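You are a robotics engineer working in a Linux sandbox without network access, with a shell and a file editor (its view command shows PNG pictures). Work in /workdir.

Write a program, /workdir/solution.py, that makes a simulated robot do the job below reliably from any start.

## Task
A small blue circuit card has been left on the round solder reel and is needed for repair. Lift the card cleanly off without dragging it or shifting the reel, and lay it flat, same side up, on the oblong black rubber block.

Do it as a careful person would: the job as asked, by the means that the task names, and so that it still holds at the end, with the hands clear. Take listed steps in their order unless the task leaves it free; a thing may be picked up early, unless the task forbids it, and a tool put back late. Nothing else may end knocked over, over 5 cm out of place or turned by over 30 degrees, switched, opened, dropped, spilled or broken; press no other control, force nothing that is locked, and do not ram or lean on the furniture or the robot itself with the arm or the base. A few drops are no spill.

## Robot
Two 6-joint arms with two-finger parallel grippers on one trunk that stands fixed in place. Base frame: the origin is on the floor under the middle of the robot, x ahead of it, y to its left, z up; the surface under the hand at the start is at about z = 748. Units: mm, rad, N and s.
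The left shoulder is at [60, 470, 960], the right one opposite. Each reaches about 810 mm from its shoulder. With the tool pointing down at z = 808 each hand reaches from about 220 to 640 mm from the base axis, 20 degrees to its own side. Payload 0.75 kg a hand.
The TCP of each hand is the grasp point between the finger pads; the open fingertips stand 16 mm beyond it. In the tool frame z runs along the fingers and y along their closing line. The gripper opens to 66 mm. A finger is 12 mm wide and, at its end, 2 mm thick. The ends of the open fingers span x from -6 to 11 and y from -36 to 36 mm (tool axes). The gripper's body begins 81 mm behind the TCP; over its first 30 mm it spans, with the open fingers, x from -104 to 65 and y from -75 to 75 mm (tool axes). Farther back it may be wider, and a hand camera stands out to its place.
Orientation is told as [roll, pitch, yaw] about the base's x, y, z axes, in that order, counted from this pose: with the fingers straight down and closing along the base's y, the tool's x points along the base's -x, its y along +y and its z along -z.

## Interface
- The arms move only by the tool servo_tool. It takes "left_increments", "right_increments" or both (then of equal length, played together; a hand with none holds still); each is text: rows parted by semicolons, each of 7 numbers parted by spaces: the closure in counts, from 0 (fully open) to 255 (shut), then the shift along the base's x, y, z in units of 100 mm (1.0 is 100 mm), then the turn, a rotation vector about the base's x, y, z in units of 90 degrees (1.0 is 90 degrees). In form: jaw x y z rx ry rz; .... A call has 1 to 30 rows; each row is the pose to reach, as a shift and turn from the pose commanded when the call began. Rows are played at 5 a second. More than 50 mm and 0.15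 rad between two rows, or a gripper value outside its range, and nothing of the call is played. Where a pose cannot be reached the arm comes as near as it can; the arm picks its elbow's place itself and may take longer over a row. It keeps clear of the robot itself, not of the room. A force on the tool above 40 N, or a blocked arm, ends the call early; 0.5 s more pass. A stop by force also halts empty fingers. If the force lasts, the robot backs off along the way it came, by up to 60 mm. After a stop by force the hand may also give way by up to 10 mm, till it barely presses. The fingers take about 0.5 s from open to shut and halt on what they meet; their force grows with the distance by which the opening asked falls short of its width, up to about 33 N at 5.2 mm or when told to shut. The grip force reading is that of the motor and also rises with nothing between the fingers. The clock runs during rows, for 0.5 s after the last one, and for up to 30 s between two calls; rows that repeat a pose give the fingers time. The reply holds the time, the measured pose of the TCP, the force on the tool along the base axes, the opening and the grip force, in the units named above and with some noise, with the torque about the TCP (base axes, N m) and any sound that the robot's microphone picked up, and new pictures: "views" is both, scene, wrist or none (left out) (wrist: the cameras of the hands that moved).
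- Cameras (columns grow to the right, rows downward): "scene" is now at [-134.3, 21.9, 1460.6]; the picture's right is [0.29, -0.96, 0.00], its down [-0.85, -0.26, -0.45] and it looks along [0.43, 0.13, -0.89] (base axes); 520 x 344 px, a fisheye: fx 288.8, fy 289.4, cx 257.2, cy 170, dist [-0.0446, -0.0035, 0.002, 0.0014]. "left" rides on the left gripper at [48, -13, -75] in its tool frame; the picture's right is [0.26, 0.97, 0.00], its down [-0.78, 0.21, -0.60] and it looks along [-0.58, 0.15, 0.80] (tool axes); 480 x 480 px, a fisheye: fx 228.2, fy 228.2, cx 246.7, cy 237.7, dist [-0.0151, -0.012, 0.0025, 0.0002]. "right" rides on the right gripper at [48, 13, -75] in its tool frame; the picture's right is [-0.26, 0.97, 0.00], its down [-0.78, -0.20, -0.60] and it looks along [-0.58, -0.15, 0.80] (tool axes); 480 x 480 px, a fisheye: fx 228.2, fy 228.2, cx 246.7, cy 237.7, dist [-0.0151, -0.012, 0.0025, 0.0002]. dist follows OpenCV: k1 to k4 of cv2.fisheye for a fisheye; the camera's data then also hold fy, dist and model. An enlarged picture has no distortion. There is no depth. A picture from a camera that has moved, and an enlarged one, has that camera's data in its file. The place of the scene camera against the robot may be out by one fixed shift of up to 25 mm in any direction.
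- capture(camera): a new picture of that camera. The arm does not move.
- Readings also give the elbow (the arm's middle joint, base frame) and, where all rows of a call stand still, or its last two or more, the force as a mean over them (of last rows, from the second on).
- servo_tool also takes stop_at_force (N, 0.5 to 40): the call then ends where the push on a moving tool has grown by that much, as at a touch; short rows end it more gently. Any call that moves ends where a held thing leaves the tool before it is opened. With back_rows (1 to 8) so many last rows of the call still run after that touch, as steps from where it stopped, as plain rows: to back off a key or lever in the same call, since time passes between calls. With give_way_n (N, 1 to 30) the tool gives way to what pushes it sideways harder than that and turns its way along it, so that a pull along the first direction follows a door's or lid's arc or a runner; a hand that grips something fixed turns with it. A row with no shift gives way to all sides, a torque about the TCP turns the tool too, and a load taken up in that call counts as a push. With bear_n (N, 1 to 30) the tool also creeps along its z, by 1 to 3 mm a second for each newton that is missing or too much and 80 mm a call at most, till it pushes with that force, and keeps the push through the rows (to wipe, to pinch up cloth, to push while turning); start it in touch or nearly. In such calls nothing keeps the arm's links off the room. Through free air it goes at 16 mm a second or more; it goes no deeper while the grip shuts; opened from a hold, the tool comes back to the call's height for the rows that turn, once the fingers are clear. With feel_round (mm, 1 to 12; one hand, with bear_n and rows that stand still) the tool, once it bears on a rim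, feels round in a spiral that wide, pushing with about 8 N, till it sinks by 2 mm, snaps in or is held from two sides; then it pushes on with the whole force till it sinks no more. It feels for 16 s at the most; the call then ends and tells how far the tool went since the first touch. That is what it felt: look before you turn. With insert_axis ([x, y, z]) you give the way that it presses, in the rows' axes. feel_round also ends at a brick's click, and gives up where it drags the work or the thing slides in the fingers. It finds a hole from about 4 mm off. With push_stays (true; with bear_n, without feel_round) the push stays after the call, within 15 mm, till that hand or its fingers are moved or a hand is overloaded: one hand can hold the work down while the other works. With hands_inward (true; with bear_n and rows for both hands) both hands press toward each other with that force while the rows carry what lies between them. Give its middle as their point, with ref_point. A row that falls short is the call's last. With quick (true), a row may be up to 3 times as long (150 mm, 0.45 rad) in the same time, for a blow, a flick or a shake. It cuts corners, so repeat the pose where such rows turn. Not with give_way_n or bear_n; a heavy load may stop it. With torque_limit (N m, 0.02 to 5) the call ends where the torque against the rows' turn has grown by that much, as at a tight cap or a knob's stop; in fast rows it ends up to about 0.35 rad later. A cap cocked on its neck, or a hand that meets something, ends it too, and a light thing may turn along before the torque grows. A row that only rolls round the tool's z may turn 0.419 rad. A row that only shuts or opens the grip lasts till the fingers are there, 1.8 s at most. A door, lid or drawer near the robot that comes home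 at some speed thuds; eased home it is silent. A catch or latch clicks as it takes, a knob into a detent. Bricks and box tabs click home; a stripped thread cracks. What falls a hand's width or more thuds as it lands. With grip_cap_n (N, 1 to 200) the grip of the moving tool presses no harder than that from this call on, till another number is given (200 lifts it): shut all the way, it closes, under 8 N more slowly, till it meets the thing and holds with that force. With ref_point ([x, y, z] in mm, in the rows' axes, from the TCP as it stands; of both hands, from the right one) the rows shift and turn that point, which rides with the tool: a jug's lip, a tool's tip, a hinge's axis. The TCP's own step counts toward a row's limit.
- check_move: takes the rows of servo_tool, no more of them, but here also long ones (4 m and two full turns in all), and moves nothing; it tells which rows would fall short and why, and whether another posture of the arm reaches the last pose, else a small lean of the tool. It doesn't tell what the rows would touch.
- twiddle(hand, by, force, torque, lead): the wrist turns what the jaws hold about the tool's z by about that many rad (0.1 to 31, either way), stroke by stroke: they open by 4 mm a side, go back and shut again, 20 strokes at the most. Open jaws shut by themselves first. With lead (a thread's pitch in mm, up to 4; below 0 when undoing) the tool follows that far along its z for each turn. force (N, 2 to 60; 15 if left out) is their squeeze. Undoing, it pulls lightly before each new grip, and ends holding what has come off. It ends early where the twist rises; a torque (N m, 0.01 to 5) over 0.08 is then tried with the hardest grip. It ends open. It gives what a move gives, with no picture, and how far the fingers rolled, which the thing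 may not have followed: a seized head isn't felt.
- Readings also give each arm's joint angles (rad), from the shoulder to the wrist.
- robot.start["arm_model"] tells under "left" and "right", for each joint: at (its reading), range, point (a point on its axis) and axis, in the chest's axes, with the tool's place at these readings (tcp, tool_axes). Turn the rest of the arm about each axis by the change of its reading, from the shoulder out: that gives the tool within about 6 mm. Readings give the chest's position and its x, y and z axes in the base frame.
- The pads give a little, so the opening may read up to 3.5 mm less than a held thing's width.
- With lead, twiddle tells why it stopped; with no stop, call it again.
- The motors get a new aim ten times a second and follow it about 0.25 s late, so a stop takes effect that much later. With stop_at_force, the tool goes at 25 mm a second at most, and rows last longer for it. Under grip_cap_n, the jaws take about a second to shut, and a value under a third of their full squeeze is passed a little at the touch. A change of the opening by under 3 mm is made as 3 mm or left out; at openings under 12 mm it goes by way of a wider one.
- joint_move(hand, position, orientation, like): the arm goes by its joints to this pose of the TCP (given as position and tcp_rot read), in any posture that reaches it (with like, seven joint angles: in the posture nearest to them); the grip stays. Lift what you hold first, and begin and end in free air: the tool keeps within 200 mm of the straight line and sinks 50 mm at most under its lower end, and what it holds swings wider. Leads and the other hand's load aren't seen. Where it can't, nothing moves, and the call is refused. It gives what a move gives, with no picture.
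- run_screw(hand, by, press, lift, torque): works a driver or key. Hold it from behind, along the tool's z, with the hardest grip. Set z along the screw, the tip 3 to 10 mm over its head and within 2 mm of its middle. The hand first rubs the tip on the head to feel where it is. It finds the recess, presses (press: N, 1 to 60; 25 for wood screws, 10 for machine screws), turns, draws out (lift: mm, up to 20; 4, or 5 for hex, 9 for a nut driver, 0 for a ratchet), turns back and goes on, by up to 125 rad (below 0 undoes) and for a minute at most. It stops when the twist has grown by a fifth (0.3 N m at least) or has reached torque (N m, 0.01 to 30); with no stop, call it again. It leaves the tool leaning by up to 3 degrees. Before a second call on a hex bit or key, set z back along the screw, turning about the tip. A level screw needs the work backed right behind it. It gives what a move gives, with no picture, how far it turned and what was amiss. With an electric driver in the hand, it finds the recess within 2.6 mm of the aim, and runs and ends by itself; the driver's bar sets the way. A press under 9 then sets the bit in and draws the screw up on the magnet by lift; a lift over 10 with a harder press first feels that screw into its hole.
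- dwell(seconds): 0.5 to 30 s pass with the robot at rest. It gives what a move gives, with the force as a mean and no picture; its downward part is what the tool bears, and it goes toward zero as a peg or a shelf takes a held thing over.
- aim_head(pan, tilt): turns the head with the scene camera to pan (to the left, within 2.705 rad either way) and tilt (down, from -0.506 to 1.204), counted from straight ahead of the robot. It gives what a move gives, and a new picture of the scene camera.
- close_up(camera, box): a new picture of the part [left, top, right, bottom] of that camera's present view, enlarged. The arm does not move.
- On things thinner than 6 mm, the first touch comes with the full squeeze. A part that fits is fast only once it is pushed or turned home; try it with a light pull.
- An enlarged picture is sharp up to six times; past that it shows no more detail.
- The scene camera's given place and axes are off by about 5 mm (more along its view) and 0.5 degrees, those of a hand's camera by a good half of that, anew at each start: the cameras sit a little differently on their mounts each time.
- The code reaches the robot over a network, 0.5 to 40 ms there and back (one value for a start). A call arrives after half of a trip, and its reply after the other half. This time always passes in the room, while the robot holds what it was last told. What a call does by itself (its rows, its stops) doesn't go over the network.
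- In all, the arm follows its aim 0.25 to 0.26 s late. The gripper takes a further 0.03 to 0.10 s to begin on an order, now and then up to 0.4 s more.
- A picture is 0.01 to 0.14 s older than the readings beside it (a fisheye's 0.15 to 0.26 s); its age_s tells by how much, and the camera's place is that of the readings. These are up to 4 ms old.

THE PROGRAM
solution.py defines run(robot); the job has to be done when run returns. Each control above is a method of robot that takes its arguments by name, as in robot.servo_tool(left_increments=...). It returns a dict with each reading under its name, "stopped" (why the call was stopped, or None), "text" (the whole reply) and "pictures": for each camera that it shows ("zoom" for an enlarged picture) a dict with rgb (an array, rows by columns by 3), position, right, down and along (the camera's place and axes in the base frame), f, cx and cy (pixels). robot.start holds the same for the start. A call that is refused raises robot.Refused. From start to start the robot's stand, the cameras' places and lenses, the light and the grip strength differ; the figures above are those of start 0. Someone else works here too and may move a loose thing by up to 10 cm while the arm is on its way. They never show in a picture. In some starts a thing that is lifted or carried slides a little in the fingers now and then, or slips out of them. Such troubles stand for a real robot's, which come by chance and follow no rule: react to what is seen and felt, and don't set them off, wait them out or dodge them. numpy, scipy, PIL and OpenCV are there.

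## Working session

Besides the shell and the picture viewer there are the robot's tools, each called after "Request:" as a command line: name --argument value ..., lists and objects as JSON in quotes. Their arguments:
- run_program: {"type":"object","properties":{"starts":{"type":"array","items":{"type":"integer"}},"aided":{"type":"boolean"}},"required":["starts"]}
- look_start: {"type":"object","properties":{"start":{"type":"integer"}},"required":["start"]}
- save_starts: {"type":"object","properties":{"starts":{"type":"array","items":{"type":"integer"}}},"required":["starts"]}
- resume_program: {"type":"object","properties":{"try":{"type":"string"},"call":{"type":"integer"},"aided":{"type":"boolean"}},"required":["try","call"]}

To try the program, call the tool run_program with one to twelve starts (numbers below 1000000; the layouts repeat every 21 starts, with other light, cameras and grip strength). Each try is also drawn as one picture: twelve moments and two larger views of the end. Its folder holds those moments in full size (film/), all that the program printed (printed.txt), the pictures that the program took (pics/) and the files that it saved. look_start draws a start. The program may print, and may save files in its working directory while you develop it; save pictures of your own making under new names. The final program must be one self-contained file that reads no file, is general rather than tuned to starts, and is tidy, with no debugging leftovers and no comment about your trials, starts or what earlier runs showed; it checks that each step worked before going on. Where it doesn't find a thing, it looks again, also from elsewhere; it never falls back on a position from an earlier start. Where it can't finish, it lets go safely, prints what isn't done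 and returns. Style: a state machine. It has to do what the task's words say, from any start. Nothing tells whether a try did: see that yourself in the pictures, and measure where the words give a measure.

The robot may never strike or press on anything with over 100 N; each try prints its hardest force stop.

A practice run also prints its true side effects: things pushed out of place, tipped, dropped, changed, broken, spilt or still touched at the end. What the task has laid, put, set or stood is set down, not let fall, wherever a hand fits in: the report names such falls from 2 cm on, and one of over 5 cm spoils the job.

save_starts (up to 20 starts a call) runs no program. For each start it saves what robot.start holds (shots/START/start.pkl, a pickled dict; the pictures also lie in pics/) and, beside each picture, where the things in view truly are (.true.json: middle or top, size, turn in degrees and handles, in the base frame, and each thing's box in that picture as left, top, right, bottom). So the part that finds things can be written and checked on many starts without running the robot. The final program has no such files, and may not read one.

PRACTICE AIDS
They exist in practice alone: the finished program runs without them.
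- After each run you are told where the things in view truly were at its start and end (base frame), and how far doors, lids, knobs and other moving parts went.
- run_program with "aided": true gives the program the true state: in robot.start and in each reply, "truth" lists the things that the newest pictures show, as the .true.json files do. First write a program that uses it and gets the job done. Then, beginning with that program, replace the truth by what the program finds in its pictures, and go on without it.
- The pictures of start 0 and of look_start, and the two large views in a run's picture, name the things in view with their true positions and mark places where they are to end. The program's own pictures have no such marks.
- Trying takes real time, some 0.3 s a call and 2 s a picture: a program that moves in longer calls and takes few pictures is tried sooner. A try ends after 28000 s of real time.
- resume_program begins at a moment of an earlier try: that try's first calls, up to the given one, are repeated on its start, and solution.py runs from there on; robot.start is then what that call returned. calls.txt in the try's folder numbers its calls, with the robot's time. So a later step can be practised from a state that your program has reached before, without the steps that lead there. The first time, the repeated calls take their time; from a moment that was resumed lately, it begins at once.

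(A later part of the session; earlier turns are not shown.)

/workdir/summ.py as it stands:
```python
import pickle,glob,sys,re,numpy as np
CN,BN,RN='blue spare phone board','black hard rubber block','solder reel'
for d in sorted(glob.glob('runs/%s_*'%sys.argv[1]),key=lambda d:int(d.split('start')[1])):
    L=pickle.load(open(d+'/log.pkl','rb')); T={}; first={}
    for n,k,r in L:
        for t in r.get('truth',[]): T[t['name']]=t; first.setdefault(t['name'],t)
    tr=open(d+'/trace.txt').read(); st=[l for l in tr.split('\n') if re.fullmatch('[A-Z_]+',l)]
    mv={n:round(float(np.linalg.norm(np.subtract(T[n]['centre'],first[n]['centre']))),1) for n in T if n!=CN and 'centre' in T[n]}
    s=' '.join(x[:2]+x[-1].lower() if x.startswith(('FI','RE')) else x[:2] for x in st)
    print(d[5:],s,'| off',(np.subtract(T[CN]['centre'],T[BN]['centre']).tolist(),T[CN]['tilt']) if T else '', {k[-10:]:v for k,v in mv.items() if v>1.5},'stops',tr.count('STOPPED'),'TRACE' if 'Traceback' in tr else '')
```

Request:
run_program --starts '[3,4,5,6,7,8,9,10]'

```text
start 3: the program ran to its end; ended at 78 s after 64 calls; force stops 0; side effects: none; picture: runs/023_start3/film.png
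truly, at the start (base frame, mm): blue spare phone board middle [480.0, -16.0, 788.0], turned -92.0 degrees; black hard rubber block middle [385.0, 75.0, 766.0], turned -80.0 degrees; solder reel middle [487.0, -24.0, 775.0], turned -90.0 degrees; zoom knob middle [395.0, 265.0, 947.0], turned to 60.0 degrees (shut 0.0, open 240.0); microscope head middle [426.0, 260.0, 939.0], slid to -0.3 (shut -20.0, open 30.0); ring lamp dial middle [378.0, 267.0, 866.0], turned to 0.0 degrees (shut 0.0, open 180.0); hot-air gun middle [428.0, 139.0, 789.0], turned -61.0 degrees; focus knob middle [565.0, 241.0, 863.0], turned to -3.2 degrees (shut -200.0, open 300.0); steel tweezers leaf middle [373.0, -45.0, 767.0], turned to -0.0 degrees (shut 0.0, open 4.0); lid middle [426.0, 327.0, 787.0], turned -90.0 degrees; steel tweezers middle [380.0, -36.0, 767.0], turned 77.0 degrees; white coded backlight module middle [409.0, 298.0, 761.0], turned -98.0 degrees; red silicone mat middle [450.0, 52.0, 761.0], turned -90.0 degrees; small phone display middle [394.0, -128.0, 761.0], turned -136.0 degrees; phone board middle [421.0, 14.0, 764.0], turned -89.0 degrees; narrow charging board middle [405.0, -76.0, 762.0], turned -171.0 degrees
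truly, at the end (base frame, mm): blue spare phone board middle [384.0, 75.0, 772.0], turned -80.0 degrees; black hard rubber block middle [385.0, 75.0, 766.0], turned -80.0 degrees; solder reel middle [486.0, -23.0, 775.0], turned -90.0 degrees; hot-air gun middle [429.0, 138.0, 789.0], turned -61.0 degrees; burnt charging port middle [408.0, 24.0, 765.0], turned -89.0 degrees; phone board middle [421.0, 14.0, 764.0], turned -89.0 degrees; red silicone mat middle [450.0, 52.0, 761.0], turned -90.0 degrees; steel tweezers leaf middle [373.0, -45.0, 767.0], turned to -0.0 degrees (shut 0.0, open 4.0); zoom knob middle [395.0, 265.0, 947.0], turned to 60.0 degrees (shut 0.0, open 240.0); microscope head middle [426.0, 260.0, 939.0], slid to -0.3 (shut -20.0, open 30.0); steel tweezers middle [380.0, -36.0, 767.0], turned 77.0 degrees; ring lamp dial middle [378.0, 267.0, 866.0], turned to 0.0 degrees (shut 0.0, open 180.0); small shield can middle [435.0, -66.0, 761.0], turned -90.0 degrees; narrow charging board middle [405.0, -76.0, 762.0], turned -171.0 degrees; scrap microphone board middle [451.0, -78.0, 763.0], turned -162.0 degrees; cream paper strip middle [421.0, -104.0, 760.0], its own corners [[408.0, -99.0, 760.0], [408.0, -109.0, 760.0], [434.0, -109.0, 760.0], [434.0, -99.0, 760.0]], 100% lying open
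truly, parts that move: zoom knob turns from 0 (shut) to 240 (open) degrees: 60 at the start, 60 to 60 on the way, 60 at the end; microscope head slides from -20 (shut) to 30 (open) mm: -0.3 at the start, -0.3 to -0.3 on the way, -0.3 at the end; ring lamp dial turns from 0 (shut) to 180 (open) degrees: 0 at the start, 0 to 0 on the way, 0 at the end; focus knob turns from -200 (shut) to 300 (open) degrees: -3.2 at the start, -3.2 to -3.2 on the way, -3.2 at the end; steel tweezers leaf turns from 0 (shut) to 4 (open) degrees: -0 at the start, -0 to -0 on the way, -0 at the end; syringe plunger slides from 0 (shut) to 45 (open) mm: 0 at the start, 0 to 0 on the way, 0 at the end
fooled 93
The card lies flat on the block.

start 4: the program ran to its end; ended at 102 s after 83 calls; force stops 0; side effects: none; picture: runs/023_start4/film.png
truly, at the start (base frame, mm): blue spare phone board middle [429.0, 34.0, 788.0], turned -92.0 degrees; black hard rubber block middle [335.0, 125.0, 766.0], turned -80.0 degrees; solder reel middle [437.0, 26.0, 775.0], turned -90.0 degrees; microscope head middle [375.0, 310.0, 939.0], slid to -0.3 (shut -20.0, open 30.0); zoom knob middle [345.0, 315.0, 947.0], turned to 60.0 degrees (shut 0.0, open 240.0); ring lamp dial middle [328.0, 317.0, 866.0], turned to 0.0 degrees (shut 0.0, open 180.0); syringe plunger middle [400.0, -98.0, 780.0], slid to 0.0 (shut 0.0, open 45.0); gold screwdriver middle [373.0, -89.0, 767.0], turned -9.0 degrees; small phone display middle [344.0, -78.0, 761.0], turned -136.0 degrees; narrow charging board middle [355.0, -26.0, 762.0], turned -171.0 degrees; steel tweezers middle [330.0, 14.0, 767.0], turned 77.0 degrees; cream paper strip middle [371.0, -54.0, 760.0], its own corners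 [[358.0, -49.0, 760.0], [358.0, -59.0, 760.0], [384.0, -59.0, 760.0], [384.0, -49.0, 760.0]], 100% lying open; steel tweezers leaf middle [323.0, 5.0, 767.0], turned to -0.0 degrees (shut 0.0, open 4.0); grey rubber boot middle [362.0, -107.0, 762.0], turned -115.0 degrees; scrap microphone board middle [401.0, -28.0, 763.0], turned -162.0 degrees; small shield can middle [385.0, -15.0, 761.0], turned -90.0 degrees
truly, at the end (base frame, mm): blue spare phone board middle [338.0, 128.0, 772.0], turned -82.0 degrees; black hard rubber block middle [337.0, 134.0, 766.0], turned -82.0 degrees; solder reel middle [418.0, 45.0, 775.0], turned -91.0 degrees; hot-air gun middle [394.0, 162.0, 787.0], turned -61.0 degrees; burnt charging port middle [358.0, 75.0, 765.0], turned -89.0 degrees; phone board middle [371.0, 65.0, 764.0], turned -89.0 degrees; red silicone mat middle [400.0, 103.0, 761.0], turned -90.0 degrees; steel tweezers leaf middle [322.0, 7.0, 767.0], turned to -0.0 degrees (shut 0.0, open 4.0); steel tweezers middle [329.0, 15.0, 767.0], turned 76.0 degrees; microscope head middle [375.0, 310.0, 939.0], slid to -0.3 (shut -20.0, open 30.0); zoom knob middle [345.0, 315.0, 947.0], turned to 60.0 degrees (shut 0.0, open 240.0); ring lamp dial middle [328.0, 317.0, 866.0], turned to 0.0 degrees (shut 0.0, open 180.0); small shield can middle [385.0, -15.0, 761.0], turned -90.0 degrees; narrow charging board middle [355.0, -26.0, 762.0], turned -171.0 degrees; scrap microphone board middle [401.0, -28.0, 763.0], turned -162.0 degrees; cream paper strip middle [371.0, -54.0, 760.0], its own corners [[358.0, -49.0, 760.0], [358.0, -59.0, 760.0], [384.0, -59.0, 760.0], [384.0, -49.0, 760.0]], 100% lying open
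truly, parts that move: microscope head slides from -20 (shut) to 30 (open) mm: -0.3 at the start, -0.3 to -0.3 on the way, -0.3 at the end; zoom knob turns from 0 (shut) to 240 (open) degrees: 60 at the start, 60 to 60 on the way, 60 at the end; ring lamp dial turns from 0 (shut) to 180 (open) degrees: 0 at the start, 0 to 0 on the way, 0 at the end; syringe plunger slides from 0 (shut) to 45 (open) mm: 0 at the start, 0 to 0 on the way, 0 at the end; steel tweezers leaf turns from 0 (shut) to 4 (open) degrees: -0 at the start, -0 to -0 on the way, -0 at the end; focus knob turns from -200 (shut) to 300 (open) degrees: -3.2 at the start, -3.2 to -3.2 on the way, -3.2 at the end
fooled 291
The card lies flat on the block.

start 5: the program ran to its end; ended at 140 s after 118 calls; force stops 0; side effects: spare board on the floor; spare board was dropped, not set down; picture: runs/023_start5/film.png
truly, at the start (base frame, mm): blue spare phone board middle [430.0, -16.0, 788.0], turned -92.0 degrees; black hard rubber block middle [335.0, 75.0, 766.0], turned -80.0 degrees; solder reel middle [437.0, -24.0, 775.0], turned -90.0 degrees; zoom knob middle [345.0, 265.0, 947.0], turned to 60.0 degrees (shut 0.0, open 240.0); microscope head middle [376.0, 260.0, 939.0], slid to -0.3 (shut -20.0, open 30.0); ring lamp dial middle [328.0, 267.0, 866.0], turned to 0.0 degrees (shut 0.0, open 180.0); focus knob middle [515.0, 241.0, 863.0], turned to -3.2 degrees (shut -200.0, open 300.0); hot-air gun middle [378.0, 139.0, 789.0], turned -61.0 degrees; microscope middle [425.0, 349.0, 895.0], turned -98.0 degrees; lid middle [376.0, 327.0, 787.0], turned -90.0 degrees; green tip cleaner tin middle [376.0, 327.0, 781.0], turned -90.0 degrees; white coded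 backlight module middle [359.0, 298.0, 761.0], turned -98.0 degrees; red test probe middle [322.0, 373.0, 779.0], turned -111.0 degrees; white cable offcut middle [286.0, 373.0, 778.0]; steel tweezers leaf middle [323.0, -45.0, 767.0], turned to -0.0 degrees (shut 0.0, open 4.0); steel tweezers middle [330.0, -36.0, 767.0], turned 77.0 degrees
truly, at the end (base frame, mm): blue spare phone board middle [314.0, 34.0, 1.0], turned -83.0 degrees; black hard rubber block middle [336.0, 75.0, 766.0], turned -80.0 degrees; solder reel middle [434.0, -20.0, 775.0], turned -90.0 degrees; phone board middle [372.0, 14.0, 764.0], turned -89.0 degrees; steel tweezers leaf middle [323.0, -44.0, 767.0], turned to -0.0 degrees (shut 0.0, open 4.0); steel tweezers middle [331.0, -36.0, 767.0], turned 77.0 degrees; red silicone mat middle [401.0, 52.0, 761.0], turned -90.0 degrees; hot-air gun middle [381.0, 137.0, 789.0], turned -61.0 degrees; narrow charging board middle [355.0, -76.0, 762.0], turned -171.0 degrees; small shield can middle [385.0, -66.0, 761.0], turned -90.0 degrees; zoom knob middle [345.0, 265.0, 947.0], turned to 60.0 degrees (shut 0.0, open 240.0); scrap microphone board middle [401.0, -78.0, 763.0], turned -162.0 degrees; microscope head middle [376.0, 260.0, 939.0], slid to -0.3 (shut -20.0, open 30.0); cream paper strip middle [371.0, -104.0, 760.0], its own corners [[358.0, -99.0, 760.0], [358.0, -109.0, 760.0], [384.0, -109.0, 760.0], [384.0, -99.0, 760.0]], 100% lying open; small phone display middle [344.0, -128.0, 761.0], turned -136.0 degrees; green wiping cloth middle [425.0, -94.0, 764.0], its own corners [[386.0, -66.0, 762.0], [387.0, -124.0, 763.0], [461.0, -120.0, 768.0], [464.0, -68.0, 768.0]], 93% lying open
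truly, parts that move: zoom knob turns from 0 (shut) to 240 (open) degrees: 60 at the start, 60 to 60 on the way, 60 at the end; microscope head slides from -20 (shut) to 30 (open) mm: -0.3 at the start, -0.3 to -0.3 on the way, -0.3 at the end; ring lamp dial turns from 0 (shut) to 180 (open) degrees: 0 at the start, 0 to 0 on the way, 0 at the end; focus knob turns from -200 (shut) to 300 (open) degrees: -3.2 at the start, -3.2 to -3.2 on the way, -3.2 at the end; steel tweezers leaf turns from 0 (shut) to 4 (open) degrees: -0 at the start, -0 to -0 on the way, -0 at the end; syringe plunger slides from 0 (shut) to 45 (open) mm: 0 at the start, 0 to 0 on the way, 0 at the end
fooled 122
Not done: the card was not seen to lie flat on the rubber block.

start 6: the program ran to its end; ended at 61 s after 49 calls; force stops 0; side effects: none; picture: runs/023_start6/film.png
truly, at the start (base frame, mm): blue spare phone board middle [480.0, -16.0, 788.0], turned -92.0 degrees; black hard rubber block middle [385.0, 75.0, 766.0], turned -80.0 degrees; solder reel middle [487.0, -24.0, 775.0], turned -90.0 degrees; zoom knob middle [395.0, 265.0, 947.0], turned to 60.0 degrees (shut 0.0, open 240.0); microscope head middle [426.0, 260.0, 939.0], slid to -0.3 (shut -20.0, open 30.0); ring lamp dial middle [378.0, 267.0, 866.0], turned to 0.0 degrees (shut 0.0, open 180.0); hot-air gun middle [428.0, 139.0, 789.0], turned -61.0 degrees; red silicone mat middle [450.0, 52.0, 761.0], turned -90.0 degrees; phone board middle [421.0, 14.0, 764.0], turned -89.0 degrees; focus knob middle [565.0, 241.0, 863.0], turned to -3.2 degrees (shut -200.0, open 300.0); steel tweezers leaf middle [373.0, -45.0, 767.0], turned to -0.0 degrees (shut 0.0, open 4.0); steel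 tweezers middle [380.0, -36.0, 767.0], turned 77.0 degrees; white coded backlight module middle [409.0, 298.0, 761.0], turned -98.0 degrees; lid middle [426.0, 327.0, 787.0], turned -90.0 degrees; green tip cleaner tin middle [426.0, 327.0, 781.0], turned -90.0 degrees; small phone display middle [394.0, -128.0, 761.0], turned -136.0 degrees
truly, at the end (base frame, mm): blue spare phone board middle [386.0, 76.0, 772.0], turned -80.0 degrees; black hard rubber block middle [385.0, 75.0, 766.0], turned -80.0 degrees; solder reel middle [487.0, -24.0, 775.0], turned -90.0 degrees; hot-air gun middle [429.0, 138.0, 789.0], turned -61.0 degrees; burnt charging port middle [408.0, 24.0, 765.0], turned -89.0 degrees; red silicone mat middle [450.0, 52.0, 761.0], turned -90.0 degrees; phone board middle [421.0, 14.0, 764.0], turned -89.0 degrees; microscope head middle [426.0, 260.0, 939.0], slid to -0.3 (shut -20.0, open 30.0); zoom knob middle [395.0, 265.0, 947.0], turned to 60.0 degrees (shut 0.0, open 240.0); ring lamp dial middle [378.0, 267.0, 866.0], turned to 0.0 degrees (shut 0.0, open 180.0); steel tweezers leaf middle [373.0, -45.0, 767.0], turned to -0.0 degrees (shut 0.0, open 4.0); steel tweezers middle [380.0, -36.0, 767.0], turned 77.0 degrees; small shield can middle [435.0, -66.0, 761.0], turned -90.0 degrees; narrow charging board middle [405.0, -76.0, 762.0], turned -171.0 degrees; scrap microphone board middle [451.0, -78.0, 763.0], turned -162.0 degrees; cream paper strip middle [421.0, -104.0, 760.0], its own corners [[408.0, -99.0, 760.0], [408.0, -109.0, 760.0], [434.0, -109.0, 760.0], [434.0, -99.0, 760.0]], 100% lying open
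truly, parts that move: zoom knob turns from 0 (shut) to 240 (open) degrees: 60 at the start, 60 to 60 on the way, 60 at the end; microscope head slides from -20 (shut) to 30 (open) mm: -0.3 at the start, -0.3 to -0.3 on the way, -0.3 at the end; ring lamp dial turns from 0 (shut) to 180 (open) degrees: 0 at the start, 0 to 0 on the way, 0 at the end; focus knob turns from -200 (shut) to 300 (open) degrees: -3.2 at the start, -3.2 to -3.2 on the way, -3.2 at the end; steel tweezers leaf turns from 0 (shut) to 4 (open) degrees: -0 at the start, -0 to -0 on the way, -0 at the end; syringe plunger slides from 0 (shut) to 45 (open) mm: 0 at the start, 0 to 0 on the way, 0 at the end
fooled 230
The card lies flat on the block.

start 7: the program ran to its end; ended at 76 s after 61 calls; force stops 0; side effects: none; picture: runs/023_start7/film.png
truly, at the start (base frame, mm): blue spare phone board middle [430.0, 34.0, 788.0], turned -92.0 degrees; black hard rubber block middle [335.0, 125.0, 766.0], turned -80.0 degrees; solder reel middle [437.0, 26.0, 775.0], turned -90.0 degrees; zoom knob middle [345.0, 315.0, 947.0], turned to 60.0 degrees (shut 0.0, open 240.0); microscope head middle [376.0, 310.0, 939.0], slid to -0.3 (shut -20.0, open 30.0); ring lamp dial middle [328.0, 317.0, 866.0], turned to 0.0 degrees (shut 0.0, open 180.0); focus knob middle [515.0, 291.0, 863.0], turned to -3.2 degrees (shut -200.0, open 300.0); steel tweezers leaf middle [323.0, 5.0, 767.0], turned to -0.0 degrees (shut 0.0, open 4.0); steel tweezers middle [330.0, 14.0, 767.0], turned 77.0 degrees; microscope middle [425.0, 399.0, 895.0], turned -98.0 degrees; narrow charging board middle [355.0, -26.0, 762.0], turned -171.0 degrees; small phone display middle [344.0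, -78.0, 761.0], turned -136.0 degrees; gold screwdriver middle [373.0, -89.0, 767.0], turned -9.0 degrees; syringe plunger middle [400.0, -98.0, 780.0], slid to 0.0 (shut 0.0, open 45.0); cream paper strip middle [371.0, -54.0, 760.0], its own corners [[358.0, -49.0, 760.0], [358.0, -59.0, 760.0], [384.0, -59.0, 760.0], [384.0, -49.0, 760.0]], 100% lying open; small shield can middle [385.0, -15.0, 761.0], turned -90.0 degrees
truly, at the end (base frame, mm): blue spare phone board middle [336.0, 125.0, 772.0], turned -80.0 degrees; black hard rubber block middle [335.0, 125.0, 766.0], turned -81.0 degrees; solder reel middle [436.0, 27.0, 775.0], turned -90.0 degrees; hot-air gun middle [379.0, 187.0, 789.0], turned -61.0 degrees; burnt charging port middle [358.0, 74.0, 765.0], turned -89.0 degrees; red silicone mat middle [400.0, 102.0, 761.0], turned -90.0 degrees; phone board middle [371.0, 64.0, 764.0], turned -89.0 degrees; microscope head middle [376.0, 310.0, 939.0], slid to -0.3 (shut -20.0, open 30.0); zoom knob middle [345.0, 315.0, 947.0], turned to 60.0 degrees (shut 0.0, open 240.0); ring lamp dial middle [328.0, 317.0, 866.0], turned to 0.0 degrees (shut 0.0, open 180.0); steel tweezers leaf middle [323.0, 5.0, 767.0], turned to -0.0 degrees (shut 0.0, open 4.0); steel tweezers middle [330.0, 14.0, 767.0], turned 77.0 degrees; small shield can middle [385.0, -15.0, 761.0], turned -90.0 degrees; narrow charging board middle [355.0, -26.0, 762.0], turned -171.0 degrees; scrap microphone board middle [401.0, -28.0, 763.0], turned -162.0 degrees; focus knob middle [515.0, 291.0, 863.0], turned to -3.2 degrees (shut -200.0, open 300.0)
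truly, parts that move: zoom knob turns from 0 (shut) to 240 (open) degrees: 60 at the start, 60 to 60 on the way, 60 at the end; microscope head slides from -20 (shut) to 30 (open) mm: -0.3 at the start, -0.3 to -0.3 on the way, -0.3 at the end; ring lamp dial turns from 0 (shut) to 180 (open) degrees: 0 at the start, 0 to 0 on the way, 0 at the end; focus knob turns from -200 (shut) to 300 (open) degrees: -3.2 at the start, -3.2 to -3.2 on the way, -3.2 at the end; steel tweezers leaf turns from 0 (shut) to 4 (open) degrees: -0 at the start, -0 to -0 on the way, -0 at the end; syringe plunger slides from 0 (shut) to 45 (open) mm: 0 at the start, 0 to 0 on the way, 0 at the end
fooled 40
The card lies flat on the block.

start 8: the program ran to its end; ended at 122 s after 102 calls; force stops 0; side effects: none; picture: runs/023_start8/film.png
truly, at the start (base frame, mm): blue spare phone board middle [430.0, -16.0, 788.0], turned -92.0 degrees; black hard rubber block middle [335.0, 75.0, 766.0], turned -80.0 degrees; solder reel middle [437.0, -24.0, 775.0], turned -90.0 degrees; zoom knob middle [345.0, 265.0, 947.0], turned to 60.0 degrees (shut 0.0, open 240.0); microscope head middle [376.0, 260.0, 939.0], slid to -0.3 (shut -20.0, open 30.0); syringe plunger middle [400.0, -148.0, 780.0], slid to 0.0 (shut 0.0, open 45.0); ring lamp dial middle [328.0, 267.0, 866.0], turned to 0.0 degrees (shut 0.0, open 180.0); gold screwdriver middle [373.0, -139.0, 767.0], turned -9.0 degrees; small phone display middle [344.0, -128.0, 761.0], turned -136.0 degrees; grey rubber boot middle [362.0, -157.0, 762.0], turned -115.0 degrees; cream paper strip middle [371.0, -104.0, 760.0], its own corners [[358.0, -99.0, 760.0], [358.0, -109.0, 760.0], [384.0,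 -109.0, 760.0], [384.0, -99.0, 760.0]], 100% lying open; narrow charging board middle [355.0, -76.0, 762.0], turned -171.0 degrees; steel tweezers middle [330.0, -36.0, 767.0], turned 77.0 degrees; steel tweezers leaf middle [323.0, -45.0, 767.0], turned to -0.0 degrees (shut 0.0, open 4.0); paper scrap middle [399.0, -128.0, 760.0], its own corners [[383.0, -117.0, 760.0], [381.0, -134.0, 760.0], [415.0, -138.0, 760.0], [417.0, -121.0, 760.0]], 100% lying open; scrap microphone board middle [401.0, -78.0, 763.0], turned -162.0 degrees
truly, at the end (base frame, mm): blue spare phone board middle [322.0, 81.0, 772.0], turned -86.0 degrees; black hard rubber block middle [322.0, 81.0, 766.0], turned -86.0 degrees; solder reel middle [434.0, -21.0, 775.0], turned -90.0 degrees; hot-air gun middle [381.0, 135.0, 789.0], turned -61.0 degrees; burnt charging port middle [358.0, 24.0, 765.0], turned -89.0 degrees; red silicone mat middle [400.0, 52.0, 761.0], turned -90.0 degrees; phone board middle [371.0, 14.0, 764.0], turned -89.0 degrees; zoom knob middle [345.0, 265.0, 947.0], turned to 60.0 degrees (shut 0.0, open 240.0); microscope head middle [376.0, 260.0, 939.0], slid to -0.3 (shut -20.0, open 30.0); ring lamp dial middle [328.0, 267.0, 866.0], turned to 0.0 degrees (shut 0.0, open 180.0); steel tweezers leaf middle [323.0, -44.0, 767.0], turned to -0.0 degrees (shut 0.0, open 4.0); steel tweezers middle [330.0, -36.0, 767.0], turned 77.0 degrees; small shield can middle [385.0, -65.0, 761.0], turned -90.0 degrees; narrow charging board middle [355.0, -76.0, 762.0], turned -171.0 degrees; scrap microphone board middle [401.0, -78.0, 763.0], turned -162.0 degrees; focus knob middle [515.0, 241.0, 863.0], turned to -3.2 degrees (shut -200.0, open 300.0)
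truly, parts that move: zoom knob turns from 0 (shut) to 240 (open) degrees: 60 at the start, 60 to 60 on the way, 60 at the end; microscope head slides from -20 (shut) to 30 (open) mm: -0.3 at the start, -0.3 to -0.3 on the way, -0.3 at the end; syringe plunger slides from 0 (shut) to 45 (open) mm: 0 at the start, 0 to 0 on the way, 0 at the end; ring lamp dial turns from 0 (shut) to 180 (open) degrees: 0 at the start, 0 to 0 on the way, 0 at the end; steel tweezers leaf turns from 0 (shut) to 4 (open) degrees: -0 at the start, -0 to -0 on the way, -0 at the end; focus knob turns from -200 (shut) to 300 (open) degrees: -3.2 at the start, -3.2 to -3.2 on the way, -3.2 at the end
LIFT was halted: stopped in row 7 (right hand): the held thing left the tool; the commanded pose is now the measured one
fooled 320
The card lies flat on the block.

start 9: the program ran to its end; ended at 74 s after 59 calls; force stops 0; side effects: none; picture: runs/023_start9/film.png
truly, at the start (base frame, mm): blue spare phone board middle [480.0, -16.0, 788.0], turned -92.0 degrees; black hard rubber block middle [385.0, 75.0, 766.0], turned -80.0 degrees; solder reel middle [487.0, -24.0, 775.0], turned -90.0 degrees; zoom knob middle [395.0, 265.0, 947.0], turned to 60.0 degrees (shut 0.0, open 240.0); microscope head middle [425.0, 260.0, 939.0], slid to -0.3 (shut -20.0, open 30.0); ring lamp dial middle [378.0, 267.0, 866.0], turned to 0.0 degrees (shut 0.0, open 180.0); small phone display middle [394.0, -128.0, 761.0], turned -136.0 degrees; gold screwdriver middle [423.0, -139.0, 767.0], turned -9.0 degrees; syringe plunger middle [450.0, -148.0, 780.0], slid to 0.0 (shut 0.0, open 45.0); grey rubber boot middle [412.0, -157.0, 762.0], turned -115.0 degrees; steel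 tweezers leaf middle [373.0, -45.0, 767.0], turned to -0.0 degrees (shut 0.0, open 4.0); steel tweezers middle [380.0, -36.0, 767.0], turned 77.0 degrees; narrow charging board middle [405.0, -76.0, 762.0], turned -171.0 degrees; cream paper strip middle [421.0, -104.0, 760.0], its own corners [[408.0, -99.0, 760.0], [408.0, -109.0, 760.0], [434.0, -109.0, 760.0], [434.0, -99.0, 760.0]], 100% lying open; hot-air gun middle [428.0, 139.0, 789.0], turned -61.0 degrees; paper scrap middle [449.0, -128.0, 760.0], its own corners [[433.0, -117.0, 760.0], [431.0, -134.0, 760.0], [465.0, -138.0, 760.0], [467.0, -121.0, 760.0]], 100% lying open
truly, at the end (base frame, mm): blue spare phone board middle [387.0, 77.0, 772.0], turned -80.0 degrees; black hard rubber block middle [385.0, 75.0, 766.0], turned -80.0 degrees; solder reel middle [485.0, -23.0, 775.0], turned -90.0 degrees; hot-air gun middle [429.0, 138.0, 789.0], turned -61.0 degrees; burnt charging port middle [408.0, 24.0, 765.0], turned -89.0 degrees; phone board middle [421.0, 14.0, 764.0], turned -89.0 degrees; red silicone mat middle [450.0, 52.0, 761.0], turned -90.0 degrees; steel tweezers leaf middle [373.0, -45.0, 767.0], turned to -0.0 degrees (shut 0.0, open 4.0); steel tweezers middle [380.0, -36.0, 767.0], turned 77.0 degrees; microscope head middle [425.0, 260.0, 939.0], slid to -0.3 (shut -20.0, open 30.0); zoom knob middle [395.0, 265.0, 947.0], turned to 60.0 degrees (shut 0.0, open 240.0); ring lamp dial middle [378.0, 267.0, 866.0], turned to 0.0 degrees (shut 0.0, open 180.0); small shield can middle [435.0, -65.0, 761.0], turned -90.0 degrees; narrow charging board middle [405.0, -76.0, 762.0], turned -171.0 degrees; scrap microphone board middle [451.0, -78.0, 763.0], turned -162.0 degrees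; cream paper strip middle [421.0, -104.0, 760.0], its own corners [[408.0, -99.0, 760.0], [408.0, -109.0, 760.0], [434.0, -109.0, 760.0], [434.0, -99.0, 760.0]], 100% lying open
truly, parts that move: zoom knob turns from 0 (shut) to 240 (open) degrees: 60 at the start, 60 to 60 on the way, 60 at the end; microscope head slides from -20 (shut) to 30 (open) mm: -0.3 at the start, -0.3 to -0.3 on the way, -0.3 at the end; ring lamp dial turns from 0 (shut) to 180 (open) degrees: 0 at the start, 0 to 0 on the way, 0 at the end; syringe plunger slides from 0 (shut) to 45 (open) mm: 0 at the start, 0 to 0 on the way, 0 at the end; steel tweezers leaf turns from 0 (shut) to 4 (open) degrees: -0 at the start, -0 to -0 on the way, -0 at the end
fooled 270
The card lies flat on the block.

start 10: the program ran to its end; ended at 63 s after 49 calls; force stops 0; side effects: none; picture: runs/023_start10/film.png
truly, at the start (base frame, mm): blue spare phone board middle [430.0, 34.0, 788.0], turned -92.0 degrees; black hard rubber block middle [335.0, 125.0, 766.0], turned -80.0 degrees; solder reel middle [437.0, 26.0, 775.0], turned -90.0 degrees; microscope head middle [376.0, 310.0, 939.0], slid to -0.3 (shut -20.0, open 30.0); zoom knob middle [345.0, 315.0, 947.0], turned to 60.0 degrees (shut 0.0, open 240.0); focus knob middle [515.0, 291.0, 863.0], turned to -3.2 degrees (shut -200.0, open 300.0); microscope middle [425.0, 399.0, 895.0], turned -98.0 degrees; lid middle [376.0, 377.0, 787.0], turned -90.0 degrees; syringe plunger middle [400.0, -98.0, 780.0], slid to 0.0 (shut 0.0, open 45.0); spares box lid middle [605.0, 399.0, 838.0], turned to -0.0 degrees (shut 0.0, open 100.0); green tip cleaner tin middle [376.0, 377.0, 781.0], turned -90.0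 degrees; gold screwdriver middle [373.0, -89.0, 767.0], turned -9.0 degrees; small phone display middle [344.0, -78.0, 761.0], turned -136.0 degrees; grey rubber boot middle [362.0, -107.0, 762.0], turned -115.0 degrees; cream paper strip middle [371.0, -54.0, 760.0], its own corners [[358.0, -49.0, 760.0], [358.0, -59.0, 760.0], [384.0, -59.0, 760.0], [384.0, -49.0, 760.0]], 100% lying open; narrow charging board middle [355.0, -26.0, 762.0], turned -171.0 degrees
truly, at the end (base frame, mm): blue spare phone board middle [335.0, 127.0, 772.0], turned -79.0 degrees; black hard rubber block middle [335.0, 125.0, 766.0], turned -80.0 degrees; solder reel middle [437.0, 26.0, 775.0], turned -90.0 degrees; hot-air gun middle [379.0, 188.0, 789.0], turned -61.0 degrees; burnt charging port middle [358.0, 74.0, 765.0], turned -89.0 degrees; phone board middle [371.0, 64.0, 764.0], turned -89.0 degrees; red silicone mat middle [400.0, 102.0, 761.0], turned -90.0 degrees; zoom knob middle [345.0, 315.0, 947.0], turned to 60.0 degrees (shut 0.0, open 240.0); microscope head middle [376.0, 310.0, 939.0], slid to -0.3 (shut -20.0, open 30.0); steel tweezers leaf middle [323.0, 5.0, 767.0], turned to -0.0 degrees (shut 0.0, open 4.0); steel tweezers middle [330.0, 14.0, 767.0], turned 77.0 degrees; ring lamp dial middle [328.0, 317.0, 866.0], turned to 0.0 degrees (shut 0.0, open 180.0); small shield can middle [385.0, -15.0, 761.0], turned -90.0 degrees; narrow charging board middle [355.0, -26.0, 762.0], turned -171.0 degrees; scrap microphone board middle [401.0, -28.0, 763.0], turned -162.0 degrees; cream paper strip middle [371.0, -54.0, 760.0], its own corners [[358.0, -49.0, 760.0], [358.0, -59.0, 760.0], [384.0, -59.0, 760.0], [384.0, -49.0, 760.0]], 100% lying open
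truly, parts that move: microscope head slides from -20 (shut) to 30 (open) mm: -0.3 at the start, -0.3 to -0.3 on the way, -0.3 at the end; zoom knob turns from 0 (shut) to 240 (open) degrees: 60 at the start, 60 to 60 on the way, 60 at the end; focus knob turns from -200 (shut) to 300 (open) degrees: -3.2 at the start, -3.2 to -3.2 on the way, -3.2 at the end; syringe plunger slides from 0 (shut) to 45 (open) mm: 0 at the start, 0 to 0 on the way, 0 at the end; spares box lid turns from 0 (shut) to 100 (open) degrees: -0 at the start, -0 to -0 on the way, -0 at the end; steel tweezers leaf turns from 0 (shut) to 4 (open) degrees: -0 at the start, -0 to -0 on the way, -0 at the end; ring lamp dial turns from 0 (shut) to 180 (open) degrees: 0 at the start, 0 to 0 on the way, 0 at the end
fooled 318
The card lies flat on the block.
```

```bash
cd /workdir && python3 summ.py 023 && sed -n '/^FIND_BLOCK/,$p' runs/023_start5/trace.txt | cut -c1-220 | head -70; grep -n FOOL runs/023_start*/trace.txt
```

```text
023_start3 SU FId ME AP GR LI FIk FIk CA LO REe VE REt | off  {} stops 0 
023_start4 SU FId ME AP GR LI FIk CA REr FIk CA LO REr FIk CA LO REe VE REt | off  {} stops 0 
023_start5 SU FId ME AP GR LI FIk FIk FIk FIk FIk FIk FIk GI | off  {} stops 0 
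023_start6 SU FId ME AP GR LI FIk CA LO REe VE REt | off  {} stops 0 
023_start7 SU FId ME AP GR LI FIk CA LO REr FIk CA LO REe VE REt | off  {} stops 0 
023_start8 SU FId ME AP GR LI REr FId ME AP GR LI FIk CA REr FIk CA LO REr FIk CA LO REe VE REt | off  {} stops 1 
023_start9 SU FId ME AP GR LI FIk CA LO REe VE REt | off  {} stops 0 
023_start10 SU FId ME AP GR LI FIk CA LO REe VE REt | off  {} stops 0 
FIND_BLOCK
   32 t=39.5 want [-140.7   99.6   -0.0] got [-140.8  100.3    1.2] dq [ 291   62 -121  -37   46  128] err [ 0  0  3 -1 -2 -1] sag [  0 -29  -6   1  -3  -1] op 31.3
   35 t=42.5 want [34.8  4.0 -0.0] got [35.0  3.1 -0.7] dq [ -46   81 -160  -14   77  -30] err [ 1  1 -3  1  0  0] sag [  0 -28  -6   1  -3  -1] op 31.3
   38 t=45.6 want [-29.7 -43.3  -0.1] got [-29.6 -43.0  -0.3] dq [  11 -204  395   29 -177  -38] err [ 0  0 -2  0  5  0] sag [  0 -28  -7   1  -1  -1] op 31.3
  -> FIND_BLOCK card [294.9  50.3 808.8] y97.4 s0.6 block [279.1 168.7 767.1] y97.5 s0.0 q [1.1, 0.77, 1.25, 0.24, 0.82, 2.39] op 31.3 8.9 | 
FIND_BLOCK
   43 t=51.1 want [-5.3 39.0  0.1] got [-6.4 39.4 -0.4] dq [  40  117 -225  -31   88   73] err [-1 -3  4 -2 -4 -2] sag [  0 -30  -6   1  -2  -1] op 31.3
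   46 t=54.2 want [35.9  4.6 -0.1] got [36.9  4.0  0.2] dq [ -51   92 -181   -3   97  -33] err [ 1  0  1  2 -2  0] sag [  0 -30  -6   1  -3  -1] op 31.3
   49 t=57.4 want [-30.7 -44.1  -0.2] got [-31.2 -43.1   0.4] dq [  13 -210  407   25 -183  -37] err [-1  0  1 -1  2  3] sag [  0 -30  -5   1  -2   0] op 31.3
  -> FIND_BLOCK card [294.2  50.7 808.6] y97.8 s2.3 block [279.1 168.7 767.1] y97.5 s0.0 q [1.1, 0.77, 1.25, 0.24, 0.83, 2.4] op 31.3 8.4 | 
FIND_BLOCK
   54 t=62.9 want [-4.4 38.3  0.5] got [-4.7 38.2  1.1] dq [  30  102 -190    7   50   46] err [-1  2  0  3 -1 -4] sag [ -1 -29  -5   2  -3  -1] op 31.3
   57 t=65.8 want [35.1  4.6  0.2] got [35.6  4.3 -0.2] dq [ -57   82 -157   24   79  -46] err [ 1 -3  5  0 -5  4] sag [  0 -31  -4   2  -4   0] op 31.3
   60 t=68.8 want [-30.0 -43.4  -0.6] got [-29.4 -43.8   0.1] dq [  22 -189  359  -17 -142   -5] err [ 1  4 -6 -2  7  4] sag [  0 -28  -6   1  -2   1] op 31.3
  -> FIND_BLOCK card [295.6  49.3 810.0] y97.4 s0.3 block [279.1 168.7 767.1] y97.5 s0.0 q [1.1, 0.76, 1.26, 0.25, 0.82, 2.39] op 31.3 8.7 | 
FIND_BLOCK
   65 t=74.0 want [-6.1 40.1 -0.0] got [-6.3 40.1 -0.1] dq [  45  125 -243  -46  105   88] err [-1 -1  3  2 -4 -3] sag [  0 -29  -5   2  -3   0] op 31.3
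   68 t=76.9 want [34.6  4.5  0.0] got [34.2  4.0 -1.4] dq [ -52   87 -170    7   87  -41] err [-1  0 -4  4  2 -6] sag [ -1 -29  -6   3  -3  -2] op 31.3
   71 t=80.1 want [-28.8 -43.6  -0.0] got [-28.0 -42.8   0.2] dq [   8 -207  403   38 -186  -48] err [ 1 -2  3  0  2  1] sag [  0 -30  -5   3  -2  -2] op 31.3
  -> FIND_BLOCK card [295.4  50.5 808.6] y97.4 s0.5 block [279.1 168.7 767.1] y97.5 s0.0 q [1.1, 0.77, 1.25, 0.24, 0.82, 2.39] op 31.3 8.1 | 
FIND_BLOCK
   76 t=85.2 want [-5.9 38.8  0.1] got [-6.2 38.1  0.6] dq [  41  116 -224  -34   89   75] err [ 0  1  0  1 -5  2] sag [  0 -29  -5   3  -4  -1] op 31.3
   79 t=88.2 want [34.7  5.3  0.0] got [34.8  5.3 -0.3] dq [ -50   91 -179    3   94  -31] err [ 1 -3  4 -4 -4  4] sag [  0 -31  -4   2  -5   0] op 31.3
   82 t=91.3 want [-29.4 -44.2  -0.2] got [-29.2 -44.5   1.1] dq [  12 -209  406   23 -183  -33] err [ 1  6 -9 -5  9  3] sag [  1 -27  -6   1  -3   1] op 31.3
  -> FIND_BLOCK card [294.8  49.5 809.9] y97.3 s0.6 block [279.1 168.7 767.1] y97.5 s0.0 q [1.1, 0.76, 1.25, 0.24, 0.82, 2.4] op 31.3 8.6 | 
FIND_BLOCK
   87 t=96.7 want [-5.3 39.8  0.1] got [-6.3 40.1 -2.0] dq [  42  119 -230  -38   89   77] err [-3 -5  4  4 -3 -6] sag [  0 -31  -5   2  -3  -1] op 31.3
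   90 t=99.6 want [35.5  4.7  0.6] got [36.3  5.1  3.2] dq [ -55   88 -174   15   91  -48] err [ 1  1  8  2 -7 -5] sag [  0 -30  -3   2  -6  -2] op 31.3
   93 t=102.8 want [-30.1 -44.8  -0.4] got [-30.2 -44.8   0.3] dq [  15 -208  401   13 -173  -31] err [ 1  3 -4 -4  4  4] sag [  0 -28  -4   1  -4  -1] op 31.3
  -> FIND_BLOCK card [294.4  50.5 811.7] y97.9 s3.0 block [279.1 168.7 767.1] y97.5 s0.0 q [1.1, 0.76, 1.25, 0.23, 0.84, 2.4] op 31.3 8.8 | 
FIND_BLOCK
   98 t=108.1 want [-4.6 38.4  0.7] got [-6.0 38.5  0.5] dq [  28   98 -178   23   37   36] err [-2  1 -2 -2  0  0] sag [ -1 -27  -5   0  -4  -1] op 31.3
   101 t=111.0 want [35.5  5.5 -0.5] got [35.2  5.4 -1.1] dq [ -43  109 -220  -39  137   -5] err [-1  0 -1  1  1  0] sag [ -1 -28  -5   1  -4  -1] op 31.3
   104 t=114.1 want [-28.9 -43.3   0.2] got [-27.6 -44.2   0.1] dq [  12 -202  388   20 -168  -30] err [ 2  1 -2  3  2  3] sag [  0 -27  -6   2  -3   0] op 31.3
  -> FIND_BLOCK card [296.6  49.8 811.3] y97.6 s1.4 block [279.1 168.7 767.1] y97.5 s0.0 q [1.1, 0.77, 1.24, 0.23, 0.84, 2.4] op 31.3 8.7 | 
GIVE_UP
   109 t=119.4 want [-0.7 -1.3 -6.0] got [-0.6 -1.3 -5.2] dq [ 0 10  0  0  0  0] err [ 0  1  0  0 -1  0] sag [  0 -26  -6   2  -4   0] op 31.3
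   110 t=121.7 want [-0.7 -1.4 -6.0] got [-0.8 -1.2 -6.8] dq [ 0 10  0  0  0  0] err [ 0 -1 -1  0  2 -2] sag [  0 -27  -6   2  -3  -1] op 31.3
   111 t=124.1 want [-0.7 -1.4 -6.0] got [-0.8 -2.3 -6.3] dq [ 0 10  0  0  0  0] err [ 0  0  0  2 -4  0] sag [  0 -27  -6   2  -4  -1] op 31.3
   112 t=126.4 want [-0.8 -1.5 -6.0] got [-0.9 -1.8 -5.8] dq [ 0 10  0  0  0  0] err [ 0  1 -2  0  0  0] sag [  0 -26  -7   2  -4  -1] op 31.3
   113 t=128.8 want [-0.8 -1.5 -6.0] got [-0.8 -1.7 -5.7] dq [ 0 10  0  0  0  0] err [ 0  1  0  2 -2 -2] sag [  0 -25  -7   3  -4  -1] op 31.3
   114 t=131.1 want [-0.8 -1.6 -6.0] got [-0.6 -1.6 -6.5] dq [ 0 10  0  0  0  0] err [ 0 -1  1  0  0  2] sag [  0 -26  -6   3  -4  -1] op 31.3
   115 t=133.5 want [-0.9 -1.7 -6.0] got [-0.1 -1.3 -3.3] dq [ 0 10  0  0  0  0] err [ 2  4  1 -2 -3  4] sag [  1 -23  -6   2  -5   1] op 31.3
   116 t=135.8 want [-0.9 -1.7 -6.0] got [ 0.9  0.4 -0.3] dq [ 0 11  0  0  0  0] err [ 1 10  0  0  5 -4] sag [  1 -16  -6   2  -3  -1] op 31.3
   117 t=136.9 jaws 42 moved [-0.6  0.6  0.1] dq [ 1  0 -1  2 -1  0] op 41.3 
   118 t=140.1 want [-0.0 -0.0 60.0] got [-1.0 -0.8 53.7] dq [  0 -97 -32 -23 127  36] err [ -1 -13   3   0  -3  -2] sag [  1 -25  -5   2  -4  -1] op 41.3
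  -> DONE card [296.6  49.8 811.3] y97.6 s1.4 block [279.1 168.7 767.1] y97.5 s0.0 q [1.1, 0.75, 1.21, 0.21, 0.97, 2.44] op 41.3 0.0 | 
runs/023_start10/trace.txt:42:FOOL 317.70315961442265 [397.5  58.5 743.1]
runs/023_start3/trace.txt:40:FOOL 92.93742763043947 [369.5 174.0 761.8]
runs/023_start4/trace.txt:38:FOOL 291.00724393154746 [362.5  22.1 762.1]
runs/023_start5/trace.txt:41:FOOL 121.67329422645535 [279.1 168.7 767.1]
runs/023_start6/trace.txt:44:FOOL 229.97660339998168 [315.3  -3.3 769.3]
runs/023_start7/trace.txt:42:FOOL 40.255980556054084 [412.1 191.6 765.0]
runs/023_start8/trace.txt:78:FOOL 320.35470248320837 [405.4   9.0 768.8]
runs/023_start9/trace.txt:46:FOOL 270.1348594599783 [384.2 -29.4 766.1]
```

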